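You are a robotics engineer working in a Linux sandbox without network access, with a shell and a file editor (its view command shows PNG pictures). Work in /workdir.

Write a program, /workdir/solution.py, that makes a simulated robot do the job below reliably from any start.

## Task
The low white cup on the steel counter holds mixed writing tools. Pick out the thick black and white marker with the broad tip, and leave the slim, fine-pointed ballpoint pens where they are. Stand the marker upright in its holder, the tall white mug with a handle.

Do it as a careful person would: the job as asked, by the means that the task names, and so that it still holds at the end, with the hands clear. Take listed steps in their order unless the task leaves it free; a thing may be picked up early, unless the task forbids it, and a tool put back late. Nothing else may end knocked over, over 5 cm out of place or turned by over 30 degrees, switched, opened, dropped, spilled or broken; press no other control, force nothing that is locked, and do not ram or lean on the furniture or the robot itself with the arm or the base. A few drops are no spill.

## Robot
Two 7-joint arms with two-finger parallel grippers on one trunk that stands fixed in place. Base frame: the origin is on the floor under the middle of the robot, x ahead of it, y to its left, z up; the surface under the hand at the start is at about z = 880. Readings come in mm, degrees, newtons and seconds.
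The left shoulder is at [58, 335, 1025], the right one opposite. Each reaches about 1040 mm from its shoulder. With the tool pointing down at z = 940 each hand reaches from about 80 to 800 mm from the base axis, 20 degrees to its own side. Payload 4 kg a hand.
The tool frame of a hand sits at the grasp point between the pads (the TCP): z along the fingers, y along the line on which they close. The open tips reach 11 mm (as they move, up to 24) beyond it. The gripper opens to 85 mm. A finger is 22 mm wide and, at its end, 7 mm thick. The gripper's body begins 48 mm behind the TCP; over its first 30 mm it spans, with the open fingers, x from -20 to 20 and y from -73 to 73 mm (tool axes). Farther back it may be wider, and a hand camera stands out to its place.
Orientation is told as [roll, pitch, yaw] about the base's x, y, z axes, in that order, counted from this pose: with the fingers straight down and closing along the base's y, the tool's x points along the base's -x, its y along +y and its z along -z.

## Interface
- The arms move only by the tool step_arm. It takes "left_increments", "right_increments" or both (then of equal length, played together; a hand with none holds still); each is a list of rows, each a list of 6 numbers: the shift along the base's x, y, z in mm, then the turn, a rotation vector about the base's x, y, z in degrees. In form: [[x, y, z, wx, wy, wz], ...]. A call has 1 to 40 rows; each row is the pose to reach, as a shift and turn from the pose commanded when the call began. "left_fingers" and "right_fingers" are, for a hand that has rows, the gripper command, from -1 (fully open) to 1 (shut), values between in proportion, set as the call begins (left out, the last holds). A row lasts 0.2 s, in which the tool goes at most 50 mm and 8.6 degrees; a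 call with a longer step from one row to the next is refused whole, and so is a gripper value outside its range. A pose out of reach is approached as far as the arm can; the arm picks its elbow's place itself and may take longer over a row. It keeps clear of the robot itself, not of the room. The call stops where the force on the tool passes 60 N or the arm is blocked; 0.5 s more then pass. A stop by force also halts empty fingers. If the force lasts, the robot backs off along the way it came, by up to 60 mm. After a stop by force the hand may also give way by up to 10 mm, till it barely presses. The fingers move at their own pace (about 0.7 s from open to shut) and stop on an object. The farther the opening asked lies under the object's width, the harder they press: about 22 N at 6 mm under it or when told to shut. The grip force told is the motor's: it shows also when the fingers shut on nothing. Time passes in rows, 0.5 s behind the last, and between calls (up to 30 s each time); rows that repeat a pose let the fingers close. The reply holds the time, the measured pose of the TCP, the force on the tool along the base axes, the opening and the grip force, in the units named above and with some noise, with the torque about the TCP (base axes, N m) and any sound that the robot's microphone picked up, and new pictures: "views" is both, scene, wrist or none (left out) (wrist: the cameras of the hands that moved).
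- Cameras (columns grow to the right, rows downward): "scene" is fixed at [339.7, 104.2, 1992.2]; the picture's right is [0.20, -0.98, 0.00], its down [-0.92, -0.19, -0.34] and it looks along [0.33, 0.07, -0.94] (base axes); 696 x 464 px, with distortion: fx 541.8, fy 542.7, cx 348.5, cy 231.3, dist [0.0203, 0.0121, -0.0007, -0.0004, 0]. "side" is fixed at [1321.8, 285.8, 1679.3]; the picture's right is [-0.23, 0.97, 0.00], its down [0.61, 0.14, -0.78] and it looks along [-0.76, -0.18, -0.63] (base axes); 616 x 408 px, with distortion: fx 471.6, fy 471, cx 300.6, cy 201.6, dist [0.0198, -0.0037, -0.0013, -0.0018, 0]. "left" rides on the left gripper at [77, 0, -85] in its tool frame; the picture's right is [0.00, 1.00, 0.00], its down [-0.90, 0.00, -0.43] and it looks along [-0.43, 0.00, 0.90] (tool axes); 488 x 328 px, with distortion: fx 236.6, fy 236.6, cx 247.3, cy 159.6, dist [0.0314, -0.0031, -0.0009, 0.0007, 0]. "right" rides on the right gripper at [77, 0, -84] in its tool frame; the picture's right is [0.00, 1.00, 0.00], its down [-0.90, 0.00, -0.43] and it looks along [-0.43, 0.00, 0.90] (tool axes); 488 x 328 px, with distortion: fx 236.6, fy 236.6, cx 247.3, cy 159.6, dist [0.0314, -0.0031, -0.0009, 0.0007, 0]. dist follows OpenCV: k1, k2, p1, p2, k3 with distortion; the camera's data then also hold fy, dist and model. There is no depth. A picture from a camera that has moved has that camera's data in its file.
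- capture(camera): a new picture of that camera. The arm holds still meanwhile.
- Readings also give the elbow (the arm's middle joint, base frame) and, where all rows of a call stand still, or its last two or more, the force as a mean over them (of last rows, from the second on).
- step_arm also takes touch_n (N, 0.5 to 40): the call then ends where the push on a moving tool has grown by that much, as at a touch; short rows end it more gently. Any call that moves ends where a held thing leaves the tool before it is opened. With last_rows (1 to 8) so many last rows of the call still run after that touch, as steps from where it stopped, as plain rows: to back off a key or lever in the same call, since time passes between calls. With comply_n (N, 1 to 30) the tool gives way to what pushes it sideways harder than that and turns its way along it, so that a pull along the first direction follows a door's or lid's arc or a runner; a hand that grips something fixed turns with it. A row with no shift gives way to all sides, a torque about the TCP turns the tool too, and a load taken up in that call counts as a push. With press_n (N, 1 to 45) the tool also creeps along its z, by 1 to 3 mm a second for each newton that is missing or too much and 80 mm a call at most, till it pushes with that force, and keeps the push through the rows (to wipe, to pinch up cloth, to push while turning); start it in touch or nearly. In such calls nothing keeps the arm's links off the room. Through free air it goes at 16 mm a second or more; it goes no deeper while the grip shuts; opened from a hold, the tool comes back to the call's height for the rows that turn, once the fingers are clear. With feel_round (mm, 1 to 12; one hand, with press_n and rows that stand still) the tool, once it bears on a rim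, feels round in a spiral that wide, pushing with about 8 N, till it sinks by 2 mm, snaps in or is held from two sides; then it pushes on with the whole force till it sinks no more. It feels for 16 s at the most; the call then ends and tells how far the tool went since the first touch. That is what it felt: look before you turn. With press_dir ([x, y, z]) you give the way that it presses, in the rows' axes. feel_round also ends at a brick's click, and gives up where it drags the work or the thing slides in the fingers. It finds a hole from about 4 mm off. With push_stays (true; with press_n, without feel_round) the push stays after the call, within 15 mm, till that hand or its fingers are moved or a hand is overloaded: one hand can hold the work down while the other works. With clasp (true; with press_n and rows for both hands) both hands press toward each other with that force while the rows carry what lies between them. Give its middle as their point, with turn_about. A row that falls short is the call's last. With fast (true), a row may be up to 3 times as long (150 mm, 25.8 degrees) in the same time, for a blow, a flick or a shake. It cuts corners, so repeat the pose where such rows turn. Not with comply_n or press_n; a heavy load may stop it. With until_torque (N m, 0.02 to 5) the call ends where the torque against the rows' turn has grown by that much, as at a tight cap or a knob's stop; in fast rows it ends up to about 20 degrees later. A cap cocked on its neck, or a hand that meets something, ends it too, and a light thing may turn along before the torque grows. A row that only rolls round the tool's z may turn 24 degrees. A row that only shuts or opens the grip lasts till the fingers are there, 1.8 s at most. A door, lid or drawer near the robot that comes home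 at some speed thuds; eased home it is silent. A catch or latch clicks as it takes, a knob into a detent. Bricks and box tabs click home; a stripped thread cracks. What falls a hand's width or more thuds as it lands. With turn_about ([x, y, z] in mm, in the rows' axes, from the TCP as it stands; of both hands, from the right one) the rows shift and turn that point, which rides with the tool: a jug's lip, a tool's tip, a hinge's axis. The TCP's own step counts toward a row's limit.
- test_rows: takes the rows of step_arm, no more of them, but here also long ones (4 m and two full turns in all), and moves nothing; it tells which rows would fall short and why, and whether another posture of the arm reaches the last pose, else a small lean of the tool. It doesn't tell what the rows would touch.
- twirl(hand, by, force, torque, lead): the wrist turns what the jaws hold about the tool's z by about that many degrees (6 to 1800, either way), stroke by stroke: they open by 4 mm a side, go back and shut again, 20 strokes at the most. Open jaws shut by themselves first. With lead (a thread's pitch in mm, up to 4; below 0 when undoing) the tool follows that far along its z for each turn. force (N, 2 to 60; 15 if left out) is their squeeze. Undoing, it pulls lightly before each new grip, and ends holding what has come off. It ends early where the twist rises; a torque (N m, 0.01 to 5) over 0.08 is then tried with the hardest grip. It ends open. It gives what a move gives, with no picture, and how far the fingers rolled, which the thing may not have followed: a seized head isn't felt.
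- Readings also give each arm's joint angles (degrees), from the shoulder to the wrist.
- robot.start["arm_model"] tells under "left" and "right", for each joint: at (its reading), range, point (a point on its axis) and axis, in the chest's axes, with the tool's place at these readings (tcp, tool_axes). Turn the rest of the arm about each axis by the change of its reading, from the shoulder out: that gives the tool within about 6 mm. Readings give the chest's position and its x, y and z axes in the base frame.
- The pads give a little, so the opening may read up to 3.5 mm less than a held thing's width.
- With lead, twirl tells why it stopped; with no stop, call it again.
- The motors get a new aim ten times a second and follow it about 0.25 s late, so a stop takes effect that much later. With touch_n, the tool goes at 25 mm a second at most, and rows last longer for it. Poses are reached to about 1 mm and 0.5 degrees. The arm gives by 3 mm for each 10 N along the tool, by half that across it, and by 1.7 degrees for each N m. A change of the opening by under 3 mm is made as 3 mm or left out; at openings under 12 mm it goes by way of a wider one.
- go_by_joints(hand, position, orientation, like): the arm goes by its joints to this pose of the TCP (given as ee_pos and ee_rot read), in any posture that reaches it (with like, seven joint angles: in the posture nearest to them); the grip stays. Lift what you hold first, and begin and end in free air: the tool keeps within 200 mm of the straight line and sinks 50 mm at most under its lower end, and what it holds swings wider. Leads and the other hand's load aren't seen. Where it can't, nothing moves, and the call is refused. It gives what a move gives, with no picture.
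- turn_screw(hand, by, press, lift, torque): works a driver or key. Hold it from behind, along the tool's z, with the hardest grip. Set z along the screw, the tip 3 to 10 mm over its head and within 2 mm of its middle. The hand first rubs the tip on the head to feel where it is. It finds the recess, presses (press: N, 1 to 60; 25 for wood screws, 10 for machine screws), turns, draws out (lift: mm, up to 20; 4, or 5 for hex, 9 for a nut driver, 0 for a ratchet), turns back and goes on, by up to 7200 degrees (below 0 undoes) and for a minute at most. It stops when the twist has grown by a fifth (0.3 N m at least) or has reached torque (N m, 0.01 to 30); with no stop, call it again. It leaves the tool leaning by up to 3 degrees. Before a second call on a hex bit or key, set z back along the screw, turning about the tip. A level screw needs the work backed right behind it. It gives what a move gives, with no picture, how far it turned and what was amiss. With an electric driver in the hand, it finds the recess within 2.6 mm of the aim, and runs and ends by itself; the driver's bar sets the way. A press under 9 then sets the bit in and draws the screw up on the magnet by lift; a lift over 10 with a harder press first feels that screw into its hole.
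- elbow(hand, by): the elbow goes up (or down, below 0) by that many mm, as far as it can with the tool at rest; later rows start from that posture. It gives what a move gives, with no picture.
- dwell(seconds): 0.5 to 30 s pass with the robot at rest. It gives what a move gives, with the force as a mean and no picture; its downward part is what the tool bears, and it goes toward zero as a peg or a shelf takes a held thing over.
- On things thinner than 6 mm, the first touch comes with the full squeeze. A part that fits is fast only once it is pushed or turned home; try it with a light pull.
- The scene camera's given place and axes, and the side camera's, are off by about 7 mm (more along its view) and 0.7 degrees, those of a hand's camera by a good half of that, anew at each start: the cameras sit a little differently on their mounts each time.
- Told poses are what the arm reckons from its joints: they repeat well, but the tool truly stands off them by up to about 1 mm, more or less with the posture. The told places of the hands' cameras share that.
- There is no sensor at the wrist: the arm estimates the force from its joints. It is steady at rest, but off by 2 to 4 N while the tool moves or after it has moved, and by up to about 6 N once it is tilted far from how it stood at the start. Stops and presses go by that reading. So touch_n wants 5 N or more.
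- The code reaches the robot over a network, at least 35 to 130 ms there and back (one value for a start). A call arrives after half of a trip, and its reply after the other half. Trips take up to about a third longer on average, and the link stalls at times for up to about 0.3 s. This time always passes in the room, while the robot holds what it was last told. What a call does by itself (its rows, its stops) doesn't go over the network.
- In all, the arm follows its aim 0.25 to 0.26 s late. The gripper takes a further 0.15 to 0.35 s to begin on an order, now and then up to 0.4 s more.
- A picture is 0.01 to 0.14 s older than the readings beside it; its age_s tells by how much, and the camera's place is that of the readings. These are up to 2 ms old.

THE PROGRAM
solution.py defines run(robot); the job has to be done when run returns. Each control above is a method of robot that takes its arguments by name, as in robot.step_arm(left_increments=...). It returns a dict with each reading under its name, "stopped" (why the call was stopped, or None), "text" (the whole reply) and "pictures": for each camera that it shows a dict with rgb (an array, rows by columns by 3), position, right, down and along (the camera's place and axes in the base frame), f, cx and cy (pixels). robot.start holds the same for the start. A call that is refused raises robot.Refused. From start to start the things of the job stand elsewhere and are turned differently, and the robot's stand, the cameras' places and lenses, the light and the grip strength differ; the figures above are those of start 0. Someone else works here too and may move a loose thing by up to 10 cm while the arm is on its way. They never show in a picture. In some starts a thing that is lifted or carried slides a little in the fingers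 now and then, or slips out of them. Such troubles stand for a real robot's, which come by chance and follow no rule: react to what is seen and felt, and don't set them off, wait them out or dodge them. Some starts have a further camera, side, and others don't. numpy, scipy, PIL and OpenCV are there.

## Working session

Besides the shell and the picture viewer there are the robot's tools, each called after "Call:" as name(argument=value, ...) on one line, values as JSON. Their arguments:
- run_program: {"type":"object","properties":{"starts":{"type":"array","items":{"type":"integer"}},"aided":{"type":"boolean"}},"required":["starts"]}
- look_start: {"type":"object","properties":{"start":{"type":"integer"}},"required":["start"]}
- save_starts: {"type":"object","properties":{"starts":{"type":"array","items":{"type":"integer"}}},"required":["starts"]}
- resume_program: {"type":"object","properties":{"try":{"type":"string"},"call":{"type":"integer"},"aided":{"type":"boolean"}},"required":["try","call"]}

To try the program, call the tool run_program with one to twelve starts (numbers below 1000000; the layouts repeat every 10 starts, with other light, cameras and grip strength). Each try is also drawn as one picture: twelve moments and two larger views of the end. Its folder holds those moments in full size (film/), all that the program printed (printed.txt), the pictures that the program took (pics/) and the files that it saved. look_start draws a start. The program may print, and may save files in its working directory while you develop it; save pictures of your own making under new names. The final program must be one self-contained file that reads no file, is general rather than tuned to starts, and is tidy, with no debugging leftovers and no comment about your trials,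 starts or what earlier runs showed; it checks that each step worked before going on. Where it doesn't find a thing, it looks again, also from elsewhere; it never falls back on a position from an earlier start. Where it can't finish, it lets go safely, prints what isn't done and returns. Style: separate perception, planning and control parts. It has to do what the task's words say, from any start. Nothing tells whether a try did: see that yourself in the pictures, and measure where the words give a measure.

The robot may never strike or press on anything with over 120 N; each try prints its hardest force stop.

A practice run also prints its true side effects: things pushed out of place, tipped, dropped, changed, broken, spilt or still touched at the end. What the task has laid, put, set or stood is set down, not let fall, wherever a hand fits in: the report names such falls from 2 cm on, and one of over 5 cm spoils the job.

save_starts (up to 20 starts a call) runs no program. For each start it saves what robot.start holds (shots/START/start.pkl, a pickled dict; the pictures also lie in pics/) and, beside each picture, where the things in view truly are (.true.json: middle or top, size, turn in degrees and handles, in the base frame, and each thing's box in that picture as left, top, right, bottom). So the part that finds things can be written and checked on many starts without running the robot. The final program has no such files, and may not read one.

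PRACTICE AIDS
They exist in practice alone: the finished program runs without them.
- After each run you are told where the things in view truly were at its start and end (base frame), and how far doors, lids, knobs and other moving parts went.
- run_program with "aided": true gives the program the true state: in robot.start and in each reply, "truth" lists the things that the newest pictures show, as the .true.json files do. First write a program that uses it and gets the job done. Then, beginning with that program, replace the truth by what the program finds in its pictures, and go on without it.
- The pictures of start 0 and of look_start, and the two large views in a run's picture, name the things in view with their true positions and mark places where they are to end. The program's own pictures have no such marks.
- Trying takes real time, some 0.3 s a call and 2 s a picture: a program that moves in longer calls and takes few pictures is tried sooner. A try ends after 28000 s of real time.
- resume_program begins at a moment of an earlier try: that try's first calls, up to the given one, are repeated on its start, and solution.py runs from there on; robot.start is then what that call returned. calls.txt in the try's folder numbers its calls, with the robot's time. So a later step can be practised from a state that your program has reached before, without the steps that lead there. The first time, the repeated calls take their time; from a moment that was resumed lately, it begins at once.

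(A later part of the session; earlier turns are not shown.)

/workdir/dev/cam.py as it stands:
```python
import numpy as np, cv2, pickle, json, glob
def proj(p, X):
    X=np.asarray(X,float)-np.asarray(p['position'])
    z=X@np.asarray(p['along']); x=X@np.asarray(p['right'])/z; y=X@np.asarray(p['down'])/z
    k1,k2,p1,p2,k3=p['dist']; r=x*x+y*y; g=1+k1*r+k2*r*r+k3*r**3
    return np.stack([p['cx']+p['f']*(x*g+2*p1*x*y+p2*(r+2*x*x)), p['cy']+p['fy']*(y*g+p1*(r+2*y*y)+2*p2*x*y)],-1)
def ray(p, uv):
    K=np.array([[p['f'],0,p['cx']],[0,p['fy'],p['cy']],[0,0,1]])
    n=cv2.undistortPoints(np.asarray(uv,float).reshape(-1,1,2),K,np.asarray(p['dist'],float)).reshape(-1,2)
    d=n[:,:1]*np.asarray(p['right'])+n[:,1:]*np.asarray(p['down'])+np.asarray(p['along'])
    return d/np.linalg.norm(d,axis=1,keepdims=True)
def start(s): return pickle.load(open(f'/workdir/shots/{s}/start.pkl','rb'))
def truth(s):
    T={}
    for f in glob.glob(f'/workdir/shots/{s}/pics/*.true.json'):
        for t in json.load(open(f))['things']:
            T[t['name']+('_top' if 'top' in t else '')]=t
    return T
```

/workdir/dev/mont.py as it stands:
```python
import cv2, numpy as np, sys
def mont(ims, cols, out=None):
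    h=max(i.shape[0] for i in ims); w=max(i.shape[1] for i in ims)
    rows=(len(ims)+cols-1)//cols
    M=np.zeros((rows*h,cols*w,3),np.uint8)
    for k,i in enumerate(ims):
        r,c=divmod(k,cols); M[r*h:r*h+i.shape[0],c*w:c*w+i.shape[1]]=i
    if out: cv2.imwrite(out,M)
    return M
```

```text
truly, at the end (base frame, mm): board marker middle [660.0, -356.0, 953.0], turned 8.0 degrees; mug top [646.0, -359.0, 886.0], turned 88.0 degrees; mug middle [647.0, -340.0, 936.0], turned 88.0 degrees; dish cloth middle [489.0, -350.0, 898.0], its own corners [[386.0, -305.0, 881.0], [458.0, -349.0, 881.0], [529.0, -341.0, 881.0], [501.0, -260.0, 881.0]], 27% lying open; tissue box middle [385.0, 518.0, 924.0], turned -86.0 degrees; dish cloth middle [403.0, -528.0, 897.0], its own corners [[413.0, -426.0, 891.0], [434.0, -544.0, 881.0], [363.0, -639.0, 881.0], [343.0, -427.0, 881.0]], 34% lying open; ballpoint pen middle [515.0, 404.0, 885.0], turned 2.0 degrees; order book cover middle [555.0, 515.0, 889.0], turned to -0.0 degrees (shut 0.0, open 170.0); order book middle [555.0, 515.0, 884.0], turned -85.0 degrees; tissue box middle [395.0, 655.0, 924.0], turned -87.0 degrees; calculator seven key middle [596.0, -93.0, 899.0], slid to -0.0 (shut 0.0, open 2.0); calculator four key middle [619.0, -98.0, 899.0], slid to -0.0 (shut 0.0, open 2.0); calculator one key middle [642.0, -102.0, 899.0], slid to -0.0 (shut 0.0, open 2.0); calculator clear key middle [665.0, -107.0, 899.0], slid to -0.0 (shut 0.0, open 2.0); mobile phone middle [635.0, 290.0, 886.0], turned 18.0 degrees; calculator eight key middle [601.0, -69.0, 899.0], slid to -0.0 (shut 0.0, open 2.0)
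truly, parts that move: calculator seven key slides from 0 (shut) to 2 (open) mm: -0 at the start, -0 to -0 on the way, -0 at the end; calculator times key slides from 0 (shut) to 2 (open) mm: -0 at the start, -0 to -0 on the way, -0 at the end; calculator nine key slides from 0 (shut) to 2 (open) mm: -0 at the start, -0 to -0 on the way, -0 at the end; calculator four key slides from 0 (shut) to 2 (open) mm: -0 at the start, -0 to -0 on the way, -0 at the end; calculator eight key slides from 0 (shut) to 2 (open) mm: -0 at the start, -0 to -0 on the way, -0 at the end; calculator minus key slides from 0 (shut) to 2 (open) mm: -0 at the start, -0 to -0 on the way, -0 at the end; calculator one key slides from 0 (shut) to 2 (open) mm: -0 at the start, -0 to -0 on the way, -0 at the end; calculator five key slides from 0 (shut) to 2 (open) mm: -0 at the start, -0 to -0 on the way, -0 at the end
0, 886.0] []
survey 10.2 err 1  85.2 0.0  mk [797.0, 84.0, 938.0] yaw -103.0 tilt 42 z [897.0, 980.0] inhand [ -44. -234.  281.] mug [646.0, -359.0, 886.0] []
look1 12.3 err 0  85.2 0.0  mk [797.0, 84.0, 938.0] yaw -103.0 tilt 42 z [897.0, 980.0] inhand [-22. -30. 166.] mug [646.0, -359.0, 886.0] []
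look2 14.2 err 1  85.2 0.0  mk [797.0, 84.0, 938.0] yaw -103.0 tilt 42 z [897.0, 980.0] inhand [  7. -55. 166.] mug [646.0, -359.0, 886.0] []
pre 17.3 err 1  85.2 0.0  mk [797.0, 84.0, 938.0] yaw -103.0 tilt 42 z [897.0, 980.0] inhand [-27.   1. 102.] mug [646.0, -359.0, 886.0] []
pre 18.8 err 0  42.4 0.1  mk [797.0, 84.0, 938.0] yaw -103.0 tilt 42 z [897.0, 980.0] inhand [-27.  -0. 102.] mug [646.0, -359.0, 886.0] []
at 20.5 err 1  42.4 0.1  mk [797.0, 84.0, 938.0] yaw -103.0 tilt 42 z [897.0, 980.0] inhand [-28.   0.  32.] mug [646.0, -359.0, 886.0] []
shut 22.0 err 1  18.8 40.7  mk [798.0, 84.0, 938.0] yaw -99.0 tilt 41 z [891.0, 984.0] inhand [-26.  -1.  33.] mug [646.0, -359.0, 886.0] []
lift1 23.9 err 1  18.8 40.7  mk [792.0, 59.0, 975.0] yaw -98.0 tilt 42 z [929.0, 1022.0] inhand [-26.   0.  32.] mug [646.0, -359.0, 886.0] []
lift2 26.3 err 1  18.8 40.6  mk [787.0, 35.0, 1081.0] yaw -99.0 tilt 42 z [1035.0, 1127.0] inhand [-26.  -1.  32.] mug [646.0, -359.0, 886.0] []
mid 29.4 err 1  18.8 40.4  mk [718.0, -154.0, 1089.0] yaw 14.0 tilt 87 z [1018.0, 1159.0] inhand [-26.  -1.  32.] mug [646.0, -359.0, 886.0] []
near 32.3 err 1  18.8 41.1  mk [578.0, -369.0, 1088.0] yaw 15.0 tilt 88 z [1017.0, 1159.0] inhand [-26.  -0.  32.] mug [646.0, -359.0, 886.0] []
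over 33.7 err 1  18.8 40.8  mk [647.0, -358.0, 1089.0] yaw 15.0 tilt 88 z [1018.0, 1159.0] inhand [-26.  -0.  32.] mug [646.0, -359.0, 886.0] []
in 37.8 err 1  18.8 41.0  mk [642.0, -360.0, 1008.0] yaw 12.0 tilt 87 z [937.0, 1078.0] inhand [-26.  -0.  32.] mug [646.0, -359.0, 886.0] []
down 42.6 err 6 stopped in row 21 (right hand): the force on the tool changed by as mu 18.8 40.6  mk [641.0, -359.0, 956.0] yaw 7.0 tilt 87 z [885.0, 1027.0] inhand [-26.  -0.  32.] mug [646.0, -359.0, 886.0] []
open 43.6 err 0  30.0 0.0  mk [660.0, -356.0, 953.0] yaw 8.0 tilt 75 z [883.0, 1022.0] inhand [-13.  -1.  47.] mug [646.0, -359.0, 886.0] []
up 45.7 err 1  30.0 0.0  mk [660.0, -356.0, 953.0] yaw 8.0 tilt 75 z [883.0, 1022.0] inhand [-38.  -1. 106.] mug [646.0, -359.0, 886.0] []
away 47.5 err 1  30.0 0.1  mk [660.0, -356.0, 953.0] yaw 8.0 tilt 75 z [883.0, 1022.0] inhand [-14.  -1. 203.] mug [646.0, -359.0, 886.0] []

start 11: the program ran to its end; ended at 48 s after 19 calls; force stops 0; side effects: none; picture: runs/003_start11/film.png
truly, at the start (base frame, mm): board marker middle [797.0, 184.0, 938.0], turned -103.0 degrees; mug top [700.0, -205.0, 886.0], turned 179.0 degrees; dish cloth middle [489.0, -250.0, 898.0], its own corners [[386.0, -205.0, 881.0], [458.0, -249.0, 881.0], [529.0, -241.0, 881.0], [501.0, -160.0, 881.0]], 27% lying open; dish cloth middle [403.0, -428.0, 897.0], its own corners [[413.0, -327.0, 891.0], [433.0, -444.0, 881.0], [363.0, -539.0, 881.0], [343.0, -327.0, 881.0]], 34% lying open; mug middle [681.0, -205.0, 936.0], turned 179.0 degrees; calculator times key middle [611.0, 78.0, 899.0], slid to -0.0 (shut 0.0, open 2.0); calculator seven key middle [596.0, 7.0, 899.0], slid to -0.0 (shut 0.0, open 2.0); calculator nine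 key middle [606.0, 54.0, 899.0], slid to -0.0 (shut 0.0, open 2.0); calculator eight key middle [601.0, 31.0, 899.0], slid to -0.0 (shut 0.0, open 2.0); ballpoint pen middle [579.0, 289.0, 885.0], turned -32.0 degrees; calculator four key middle [619.0, 2.0, 899.0], slid to -0.0 (shut 0.0, open 2.0); calculator middle [615.0, 40.0, 890.0], turned 78.0 degrees; calculator minus key middle [634.0, 73.0, 899.0], slid to -0.0 (shut 0.0, open 2.0); calculator six key middle [629.0, 49.0, 899.0], slid to -0.0 (shut 0.0, open 2.0); calculator one key middle [642.0, -3.0, 899.0], slid to -0.0 (shut 0.0, open 2.0); calculator five key middle [624.0, 26.0, 899.0], slid to -0.0 (shut 0.0, open 2.0)
truly, at the end (base frame, mm): board marker middle [713.0, -205.0, 952.0], turned 5.0 degrees; mug top [700.0, -205.0, 886.0], turned 179.0 degrees; mug middle [681.0, -205.0, 936.0], turned 179.0 degrees; dish cloth middle [489.0, -250.0, 898.0], its own corners [[386.0, -205.0, 881.0], [458.0, -249.0, 881.0], [529.0, -241.0, 881.0], [501.0, -160.0, 881.0]], 27% lying open; ballpoint pen middle [515.0, 503.0, 885.0], turned 2.0 degrees; calculator one key middle [642.0, -3.0, 899.0], slid to -0.0 (shut 0.0, open 2.0); calculator clear key middle [665.0, -8.0, 899.0], slid to -0.0 (shut 0.0, open 2.0); calculator four key middle [619.0, 2.0, 899.0], slid to -0.0 (shut 0.0, open 2.0); calculator seven key middle [596.0, 7.0, 899.0], slid to -0.0 (shut 0.0, open 2.0); tissue box middle [385.0, 618.0, 924.0], turned -86.0 degrees; calculator two key middle [647.0, 21.0, 899.0], slid to -0.0 (shut 0.0, open 2.0); calculator zero key middle [670.0, 16.0, 899.0], slid to -0.0 (shut 0.0, open 2.0); calculator five key middle [624.0, 26.0, 899.0], slid to -0.0 (shut 0.0, open 2.0); calculator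 eight key middle [601.0, 31.0, 899.0], slid to -0.0 (shut 0.0, open 2.0); mobile phone middle [635.0, 390.0, 886.0], turned 18.0 degrees; calculator three key middle [652.0, 44.0, 899.0], slid to -0.0 (shut 0.0, open 2.0)
truly, parts that move: calculator times key slides from 0 (shut) to 2 (open) mm: -0 at the start, -0 to -0 on the way, -0 at the end; calculator seven key slides from 0 (shut) to 2 (open) mm: -0 at the start, -0 to -0 on the way, -0 at the end; calculator nine key slides from 0 (shut) to 2 (open) mm: -0 at the start, -0 to -0 on the way, -0 at the end; calculator eight key slides from 0 (shut) to 2 (open) mm: -0 at the start, -0 to -0 on the way, -0 at the end; calculator four key slides from 0 (shut) to 2 (open) mm: -0 at the start, -0 to -0 on the way, -0 at the end; calculator minus key slides from 0 (shut) to 2 (open) mm: -0 at the start, -0 to -0 on the way, -0 at the end; calculator six key slides from 0 (shut) to 2 (open) mm: -0 at the start, -0 to -0 on the way, -0 at the end; calculator one key slides from 0 (shut) to 2 (open) mm: -0 at the start, -0 to -0 on the way, -0 at the end
] []
survey 10.7 err 1  85.2 0.1  mk [797.0, 184.0, 938.0] yaw -103.0 tilt 42 z [897.0, 980.0] inhand [ -40. -333.  282.] mug [700.0, -205.0, 886.0] []
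look1 13.5 err 1  85.2 0.1  mk [797.0, 184.0, 938.0] yaw -103.0 tilt 42 z [897.0, 980.0] inhand [-21. -30. 166.] mug [700.0, -205.0, 886.0] []
look2 15.5 err 0  85.2 0.0  mk [797.0, 184.0, 938.0] yaw -103.0 tilt 42 z [897.0, 980.0] inhand [  5. -56. 166.] mug [700.0, -205.0, 886.0] []
pre 18.5 err 1  85.2 0.0  mk [797.0, 184.0, 938.0] yaw -103.0 tilt 42 z [897.0, 980.0] inhand [-27.   1. 102.] mug [700.0, -205.0, 886.0] []
pre 19.5 err 1  42.4 0.0  mk [797.0, 184.0, 938.0] yaw -103.0 tilt 42 z [897.0, 980.0] inhand [-27.  -0. 102.] mug [700.0, -205.0, 886.0] []
at 21.3 err 1  42.4 0.1  mk [797.0, 184.0, 938.0] yaw -103.0 tilt 42 z [897.0, 980.0] inhand [-27.  -0.  32.] mug [700.0, -205.0, 886.0] []
shut 22.9 err 1  18.5 39.7  mk [799.0, 185.0, 939.0] yaw -97.0 tilt 36 z [894.0, 984.0] inhand [-27.  -1.  33.] mug [700.0, -205.0, 886.0] []
lift1 24.8 err 1  18.5 39.6  mk [792.0, 160.0, 975.0] yaw -97.0 tilt 35 z [929.0, 1020.0] inhand [-27.  -2.  34.] mug [700.0, -205.0, 886.0] []
lift2 27.2 err 1  18.5 39.2  mk [788.0, 136.0, 1080.0] yaw -98.0 tilt 36 z [1034.0, 1125.0] inhand [-27.  -1.  34.] mug [700.0, -205.0, 886.0] []
mid 30.4 err 0  18.5 39.7  mk [746.0, -28.0, 1087.0] yaw 12.0 tilt 87 z [1016.0, 1157.0] inhand [-27.   0.  34.] mug [700.0, -205.0, 886.0] []
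near 33.0 err 1  18.5 40.3  mk [631.0, -215.0, 1087.0] yaw 11.0 tilt 87 z [1016.0, 1158.0] inhand [-27.   0.  33.] mug [700.0, -205.0, 886.0] []
over 34.4 err 1  18.5 40.1  mk [701.0, -205.0, 1086.0] yaw 12.0 tilt 87 z [1015.0, 1157.0] inhand [-28.   1.  33.] mug [700.0, -205.0, 886.0] []
in 38.3 err 0  18.5 39.5  mk [696.0, -206.0, 1007.0] yaw 12.0 tilt 87 z [936.0, 1078.0] inhand [-27.   0.  33.] mug [700.0, -205.0, 886.0] []
down 43.0 err 7 stopped in row 20 (right hand): the force on the tool changed by as mu 18.5 40.4  mk [695.0, -206.0, 956.0] yaw 8.0 tilt 86 z [885.0, 1027.0] inhand [-27.   0.  33.] mug [700.0, -205.0, 886.0] []
open 44.5 err 0  29.6 0.0  mk [713.0, -205.0, 952.0] yaw 5.0 tilt 75 z [882.0, 1022.0] inhand [-16.   2.  48.] mug [700.0, -205.0, 886.0] []
up 46.7 err 1  29.6 0.0  mk [713.0, -205.0, 952.0] yaw 5.0 tilt 75 z [882.0, 1022.0] inhand [-40.   1. 107.] mug [700.0, -205.0, 886.0] []
away 48.4 err 1  29.6 0.0  mk [713.0, -205.0, 952.0] yaw 5.0 tilt 75 z [882.0, 1022.0] inhand [-16.   1. 204.] mug [700.0, -205.0, 886.0] []

start 12: the program ran to its end; ended at 47 s after 19 calls; force stops 0; side effects: none; picture: runs/003_start12/film.png
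truly, at the start (base frame, mm): board marker middle [797.0, 134.0, 938.0], turned -103.0 degrees; mug top [704.0, -212.0, 886.0], turned -144.0 degrees; ballpoint pen middle [579.0, 239.0, 885.0], turned -32.0 degrees; calculator times key middle [611.0, 28.0, 899.0], slid to -0.0 (shut 0.0, open 2.0); calculator nine key middle [606.0, 4.0, 899.0], slid to -0.0 (shut 0.0, open 2.0); dish cloth middle [489.0, -300.0, 898.0], its own corners [[386.0, -255.0, 881.0], [458.0, -299.0, 881.0], [529.0, -291.0, 881.0], [501.0, -210.0, 881.0]], 27% lying open; calculator minus key middle [634.0, 23.0, 899.0], slid to -0.0 (shut 0.0, open 2.0); calculator eight key middle [601.0, -19.0, 899.0], slid to -0.0 (shut 0.0, open 2.0); mobile phone middle [635.0, 340.0, 886.0], turned 18.0 degrees; calculator six key middle [629.0, -1.0, 899.0], slid to -0.0 (shut 0.0, open 2.0); calculator middle [615.0, -10.0, 890.0], turned 78.0 degrees; calculator seven key middle [596.0, -43.0, 899.0], slid to -0.0 (shut 0.0, open 2.0); calculator plus key middle [657.0, 18.0, 899.0], slid to -0.0 (shut 0.0, open 2.0); calculator five key middle [624.0, -24.0, 899.0], slid to -0.0 (shut 0.0, open 2.0); ballpoint pen middle [515.0, 453.0, 885.0], turned 2.0 degrees; calculator three key middle [652.0, -6.0, 899.0], slid to -0.0 (shut 0.0, open 2.0)
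truly, at the end (base frame, mm): board marker middle [718.0, -215.0, 953.0], turned -6.0 degrees; mug top [704.0, -212.0, 886.0], turned -144.0 degrees; mug middle [689.0, -223.0, 936.0], turned -144.0 degrees; dish cloth middle [489.0, -300.0, 898.0], its own corners [[386.0, -255.0, 881.0], [458.0, -299.0, 881.0], [529.0, -291.0, 881.0], [501.0, -210.0, 881.0]], 27% lying open; calculator one key middle [642.0, -53.0, 899.0], slid to -0.0 (shut 0.0, open 2.0); calculator four key middle [619.0, -48.0, 899.0], slid to -0.0 (shut 0.0, open 2.0); calculator clear key middle [665.0, -58.0, 899.0], slid to -0.0 (shut 0.0, open 2.0); calculator seven key middle [596.0, -43.0, 899.0], slid to -0.0 (shut 0.0, open 2.0); calculator two key middle [647.0, -29.0, 899.0], slid to -0.0 (shut 0.0, open 2.0); calculator five key middle [624.0, -24.0, 899.0], slid to -0.0 (shut 0.0, open 2.0); calculator zero key middle [670.0, -34.0, 899.0], slid to -0.0 (shut 0.0, open 2.0); calculator eight key middle [601.0, -19.0, 899.0], slid to -0.0 (shut 0.0, open 2.0); ballpoint pen middle [515.0, 453.0, 885.0], turned 2.0 degrees; tissue box middle [385.0, 568.0, 924.0], turned -86.0 degrees; calculator three key middle [652.0, -6.0, 899.0], slid to -0.0 (shut 0.0, open 2.0); calculator six key middle [629.0, -1.0, 899.0], slid to -0.0 (shut 0.0, open 2.0)
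truly, parts that move: calculator times key slides from 0 (shut) to 2 (open) mm: -0 at the start, -0 to -0 on the way, -0 at the end; calculator nine key slides from 0 (shut) to 2 (open) mm: -0 at the start, -0 to -0 on the way, -0 at the end; calculator minus key slides from 0 (shut) to 2 (open) mm: -0 at the start, -0 to -0 on the way, -0 at the end; calculator eight key slides from 0 (shut) to 2 (open) mm: -0 at the start, -0 to -0 on the way, -0 at the end; calculator six key slides from 0 (shut) to 2 (open) mm: -0 at the start, -0 to -0 on the way, -0 at the end; calculator seven key slides from 0 (shut) to 2 (open) mm: -0 at the start, -0 to -0 on the way, -0 at the end; calculator plus key slides from 0 (shut) to 2 (open) mm: -0 at the start, -0 to -0 on the way, -0 at the end; calculator five key slides from 0 (shut) to 2 (open) mm: -0 at the start, -0 to -0 on the way, -0 at the end
 []
survey 9.2 err 1  85.1 0.1  mk [797.0, 134.0, 938.0] yaw -103.0 tilt 42 z [897.0, 980.0] inhand [ -43. -283.  281.] mug [704.0, -212.0, 886.0] []
look1 11.8 err 1  85.1 0.1  mk [797.0, 134.0, 938.0] yaw -103.0 tilt 42 z [897.0, 980.0] inhand [-22. -31. 166.] mug [704.0, -212.0, 886.0] []
look2 13.6 err 1  85.1 0.1  mk [797.0, 134.0, 938.0] yaw -103.0 tilt 42 z [897.0, 980.0] inhand [  4. -57. 166.] mug [704.0, -212.0, 886.0] []
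pre 16.5 err 1  85.1 0.0  mk [797.0, 134.0, 938.0] yaw -103.0 tilt 42 z [897.0, 980.0] inhand [-26.  -0. 102.] mug [704.0, -212.0, 886.0] []
pre 18.0 err 1  42.5 0.0  mk [797.0, 134.0, 938.0] yaw -103.0 tilt 42 z [897.0, 980.0] inhand [-27.  -1. 103.] mug [704.0, -212.0, 886.0] []
at 19.8 err 1  42.5 0.1  mk [797.0, 134.0, 938.0] yaw -103.0 tilt 42 z [897.0, 980.0] inhand [-27.   0.  32.] mug [704.0, -212.0, 886.0] []
shut 21.4 err 0  18.7 28.8  mk [799.0, 134.0, 939.0] yaw -98.0 tilt 41 z [893.0, 985.0] inhand [-26.  -1.  33.] mug [704.0, -212.0, 886.0] []
lift1 23.4 err 1  18.7 28.7  mk [793.0, 109.0, 976.0] yaw -98.0 tilt 41 z [930.0, 1022.0] inhand [-26.  -2.  33.] mug [704.0, -212.0, 886.0] []
lift2 25.8 err 1  18.7 28.6  mk [787.0, 85.0, 1081.0] yaw -98.0 tilt 41 z [1035.0, 1127.0] inhand [-26.  -1.  32.] mug [704.0, -212.0, 886.0] []
mid 28.9 err 1  18.7 28.4  mk [748.0, -56.0, 1088.0] yaw 8.0 tilt 87 z [1017.0, 1159.0] inhand [-25.  -1.  33.] mug [704.0, -212.0, 886.0] []
near 31.3 err 1  18.7 28.8  mk [636.0, -221.0, 1089.0] yaw 11.0 tilt 87 z [1018.0, 1160.0] inhand [-25.  -0.  33.] mug [704.0, -212.0, 886.0] []
over 32.7 err 1  18.7 29.1  mk [706.0, -212.0, 1087.0] yaw 10.0 tilt 87 z [1017.0, 1158.0] inhand [-26.  -0.  33.] mug [704.0, -212.0, 886.0] []
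in 36.7 err 0  18.7 29.0  mk [700.0, -212.0, 1009.0] yaw 16.0 tilt 87 z [938.0, 1079.0] inhand [-26.  -1.  32.] mug [704.0, -212.0, 886.0] []
down 41.5 err 5 stopped in row 21 (right hand): the force on the tool changed by as mu 18.7 28.3  mk [701.0, -212.0, 956.0] yaw 15.0 tilt 87 z [885.0, 1027.0] inhand [-25.  -0.  33.] mug [704.0, -212.0, 886.0] []
open 43.0 err 0  29.9 0.0  mk [718.0, -215.0, 953.0] yaw -6.0 tilt 73 z [883.0, 1023.0] inhand [-15.   5.  45.] mug [704.0, -212.0, 886.0] []
up 45.3 err 0  29.9 0.1  mk [718.0, -215.0, 953.0] yaw -6.0 tilt 73 z [883.0, 1023.0] inhand [-38.   5. 105.] mug [704.0, -212.0, 886.0] []
away 47.1 err 1  29.9 0.1  mk [718.0, -215.0, 953.0] yaw -6.0 tilt 73 z [883.0, 1023.0] inhand [-15.   5. 201.] mug [704.0, -212.0, 886.0] []
```

```bash
cd /workdir; python3 -c "
import sys; sys.path.insert(0,'dev')
from mont import *
import pickle
ims=[]
for s in (4,9,10,12):
    L=pickle.load(open(f'runs/003_start{s}/log.pkl','rb'))
    for r in L:
        if r.get('tag') in ('at','shut','lift1','lift2','mid') :
            i=r['pictures']['right']['rgb'][...,::-1].copy()[:,60:440].copy(); cv2.putText(i,f'{s} '+r['tag'],(5,25),0,0.8,(0,255,0),2); ims.append(i)
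mont(ims,5,f'dev/m_a.png')
from cam import *
ims=[]
for s in (4,9,10,12):
    p=start(s)['pictures']['scene']; u,v=proj(p,truth(s)['board marker']['centre'])
    fs=sorted(glob.glob(f'runs/003_start{s}/film/*.png'))
    for f in [fs[0]]+fs[4:9]+[fs[-1]]:
        i=cv2.imread(f); k=i.shape[1]/696
        i=cv2.resize(cv2.getRectSubPix(i,(int(140*k),int(140*k)),(u*k,v*k)),(270,270),interpolation=cv2.INTER_CUBIC); cv2.putText(i,f'{s} '+f[-10:-4],(5,20),0,0.6,(0,255,0),2); ims.append(i)
mont(ims,7,'dev/m_b.png')
"
```

```text
(no output)
```

View /workdir/dev/m_b.png

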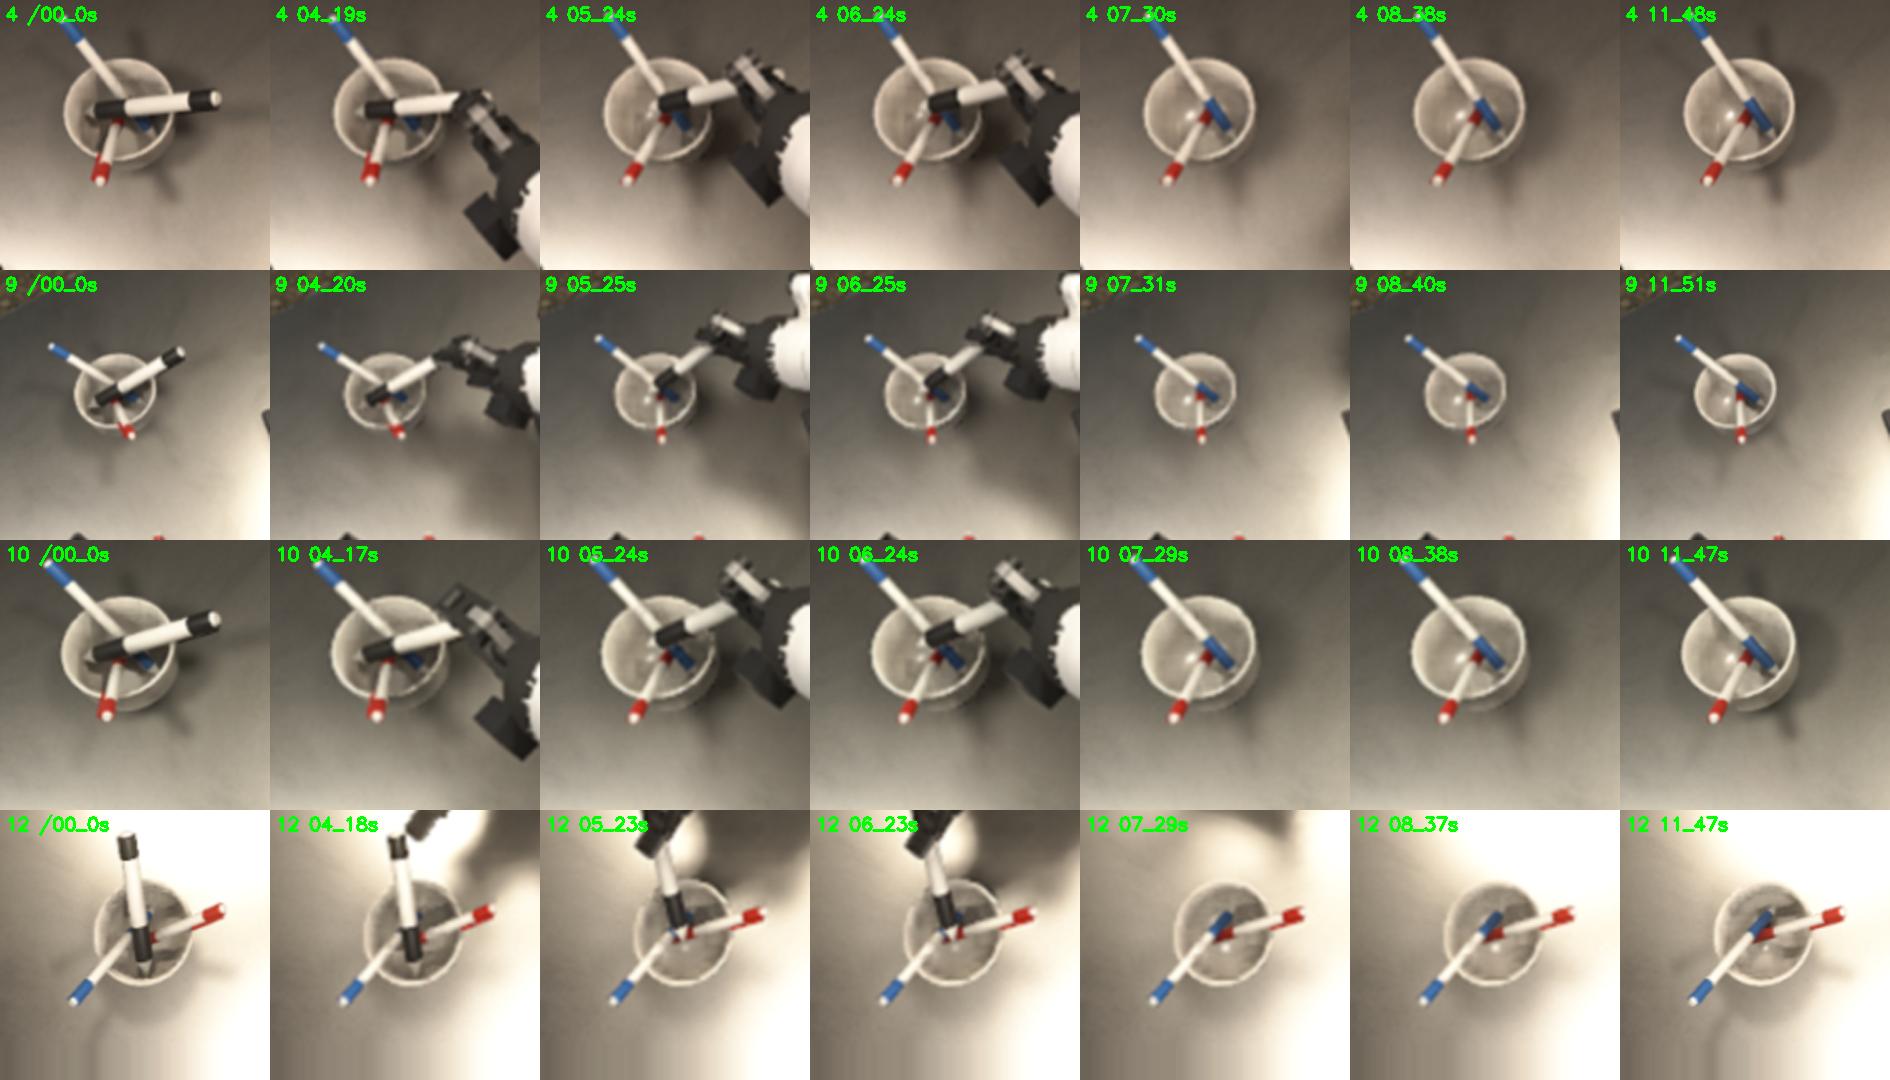

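View /workdir/dev/m_a.png

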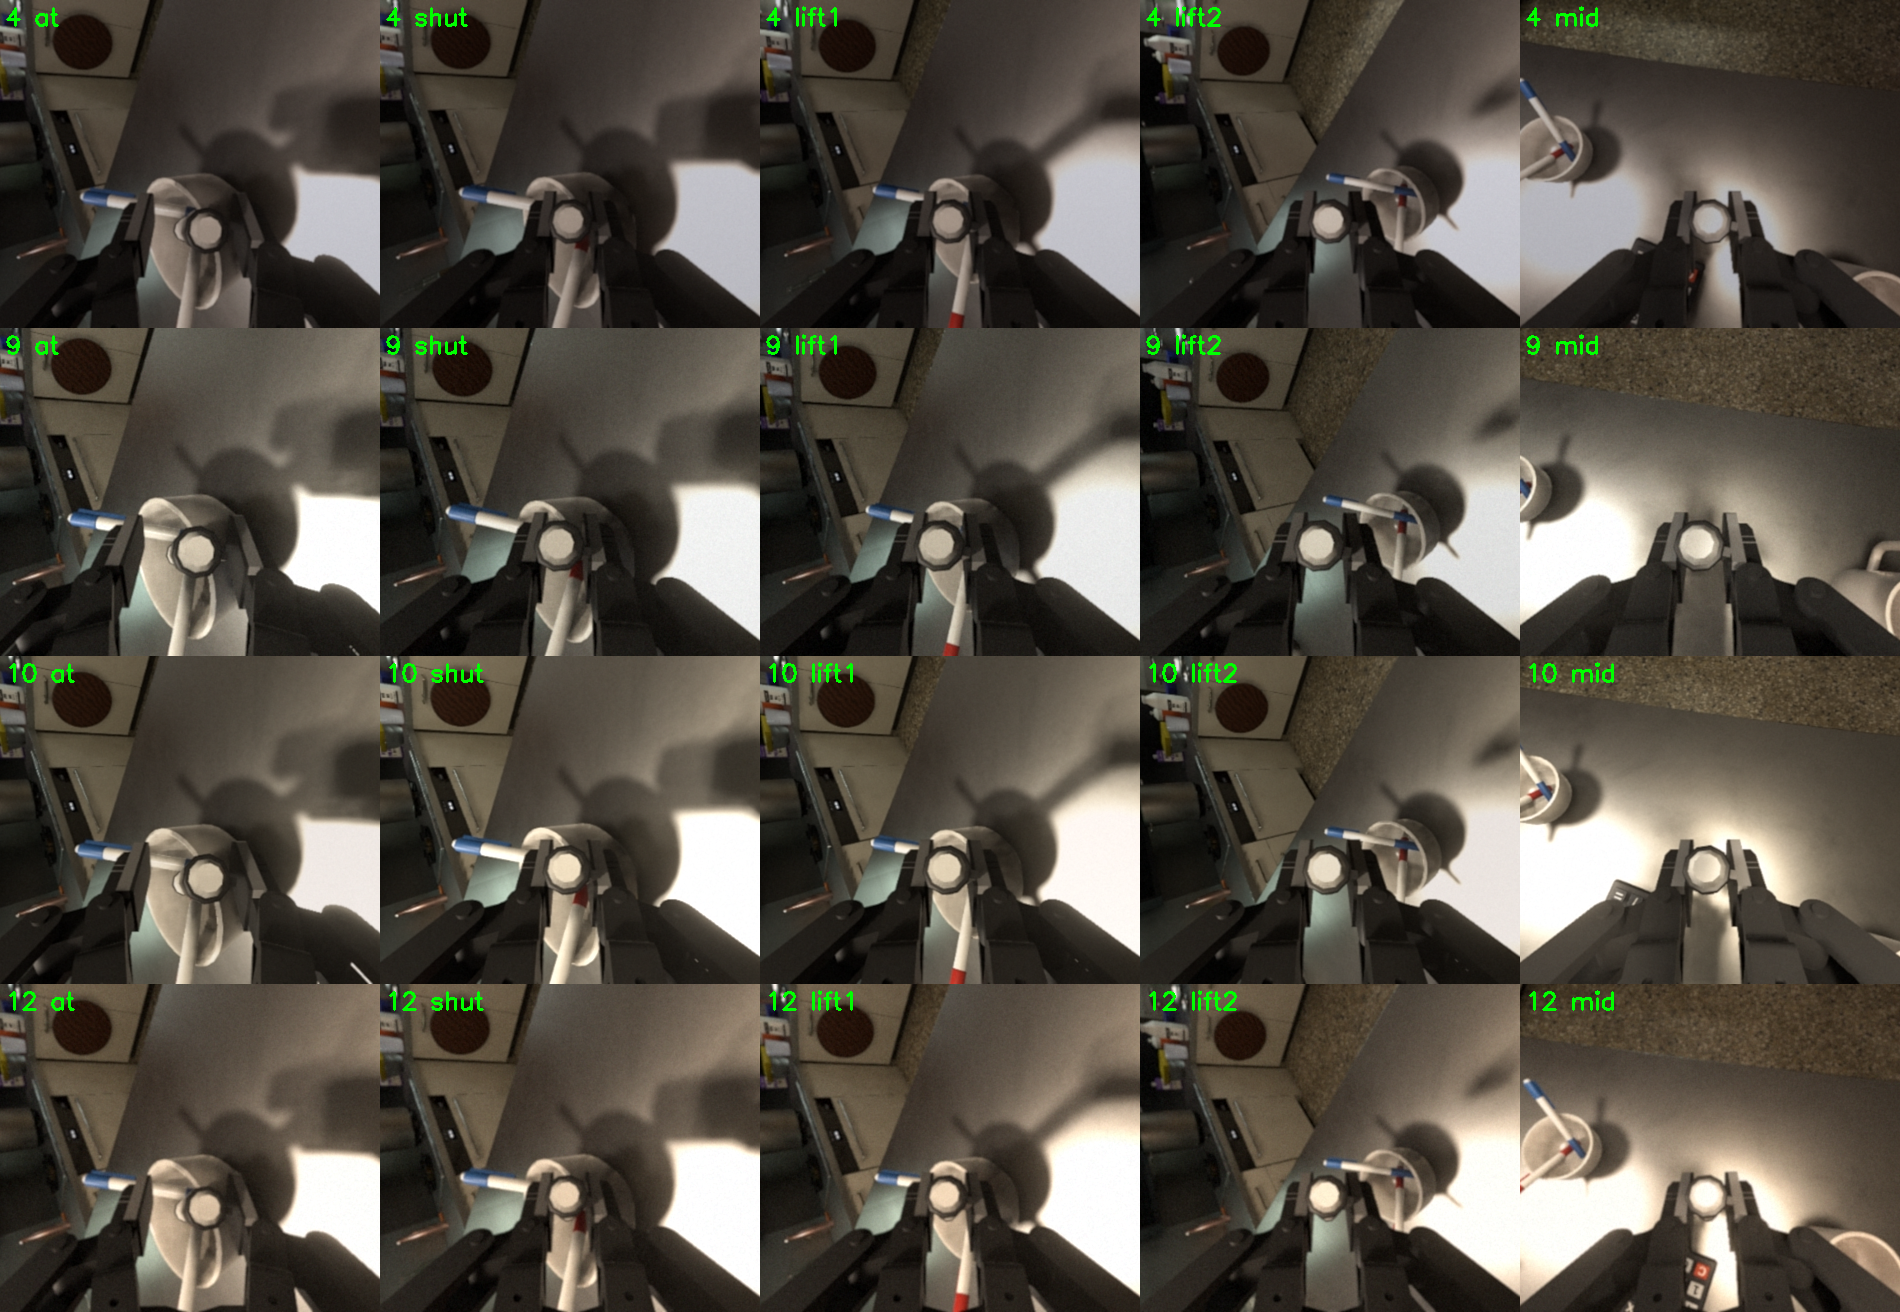

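```bash
cd /workdir
head -c 900 runs/002_start2/printed.txt; echo; sed -n 2p runs/002_start2/printed.txt | head -c 700; python3 -c "
import sys; sys.path.insert(0,'dev')
from mont import *
import pickle
ims=[]
for s,tag in ((4,'look1'),(9,'look1'),(0,'look2')):
    L=pickle.load(open(f'runs/003_start{s}/log.pkl','rb'))
    r=[r for r in L if r.get('tag')==tag][0]
    i=r['pictures']['right']['rgb'][...,::-1]
    i=(255*(i/255.)**0.7).astype(np.uint8)
    ims.append(cv2.resize(i[60:200,140:320],None,fx=4,fy=4,interpolation=cv2.INTER_CUBIC))
    ims.append(cv2.resize(i[188:328,30:210],None,fx=4,fy=4,interpolation=cv2.INTER_CUBIC))
mont(ims,2,f'dev/m_a.png')
"
```

```text
{'stopped': None, 'text': 'right hand would fall short: row 1, 2 (row 1: joint 6, 7 at its end (1 is at the shoulder); short by 1.0 mm and 12.0 degrees; another posture of the arm reaches the last pose)', 'right hand would fall short': 'row 1, 2 (row 1: joint 6, 7 at its end (1 is at the shoulder); short by 1.0 mm and 12.0 degrees; another posture of the arm reaches the last pose)', 'truth': [{'name': 'board marker', 'centre': [797.0, 134.0, 938.0], 'size': [140.0, 18.0, 16.0], 'yaw': -103.0, 'tilt': 42, 'foot_top_z': [897.0, 980.0]}, {'name': 'mug', 'top': [704.0, -212.0, 886.0], 'size': [51.0, 51.0], 'yaw': -144.0}, {'name': 'ballpoint pen', 'centre': [579.0, 239.0, 885.0], 'size': [140.0, 13.0, 10.0], 'yaw': -32.0, 'tilt': 0, 'foot_top_z': [880.0, 890.0]}, {'name': 'calculator times key', 'centre': [611.0, 28.0, 899.0], 'handles': [[611.0, 28.0, 901.0]], 'moves': 'slides', 'axis': [0.
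{'stopped': None, 'text': 'every row is in reach', 'every row is in reach': '', 'truth': [{'name': 'board marker', 'centre': [797.0, 134.0, 938.0], 'size': [140.0, 18.0, 16.0], 'yaw': -103.0, 'tilt': 42, 'foot_top_z': [897.0, 980.0]}, {'name': 'mug', 'top': [704.0, -212.0, 886.0], 'size': [51.0, 51.0], 'yaw': -144.0}, {'name': 'ballpoint pen', 'centre': [579.0, 239.0, 885.0], 'size': [140.0, 13.0, 10.0], 'yaw': -32.0, 'tilt': 0, 'foot_top_z': [880.0, 890.0]}, {'name': 'calculator times key', 'centre': [611.0, 28.0, 899.0], 'handles': [[611.0, 28.0, 901.0]], 'moves': 'slides', 'axis': [0.0, 0.0, -1.0], 'now': -0.0, 'shut_open': [0.0, 2.0]}, {'name': 'calculator nine key', 'centre': [606.0, 4.
```

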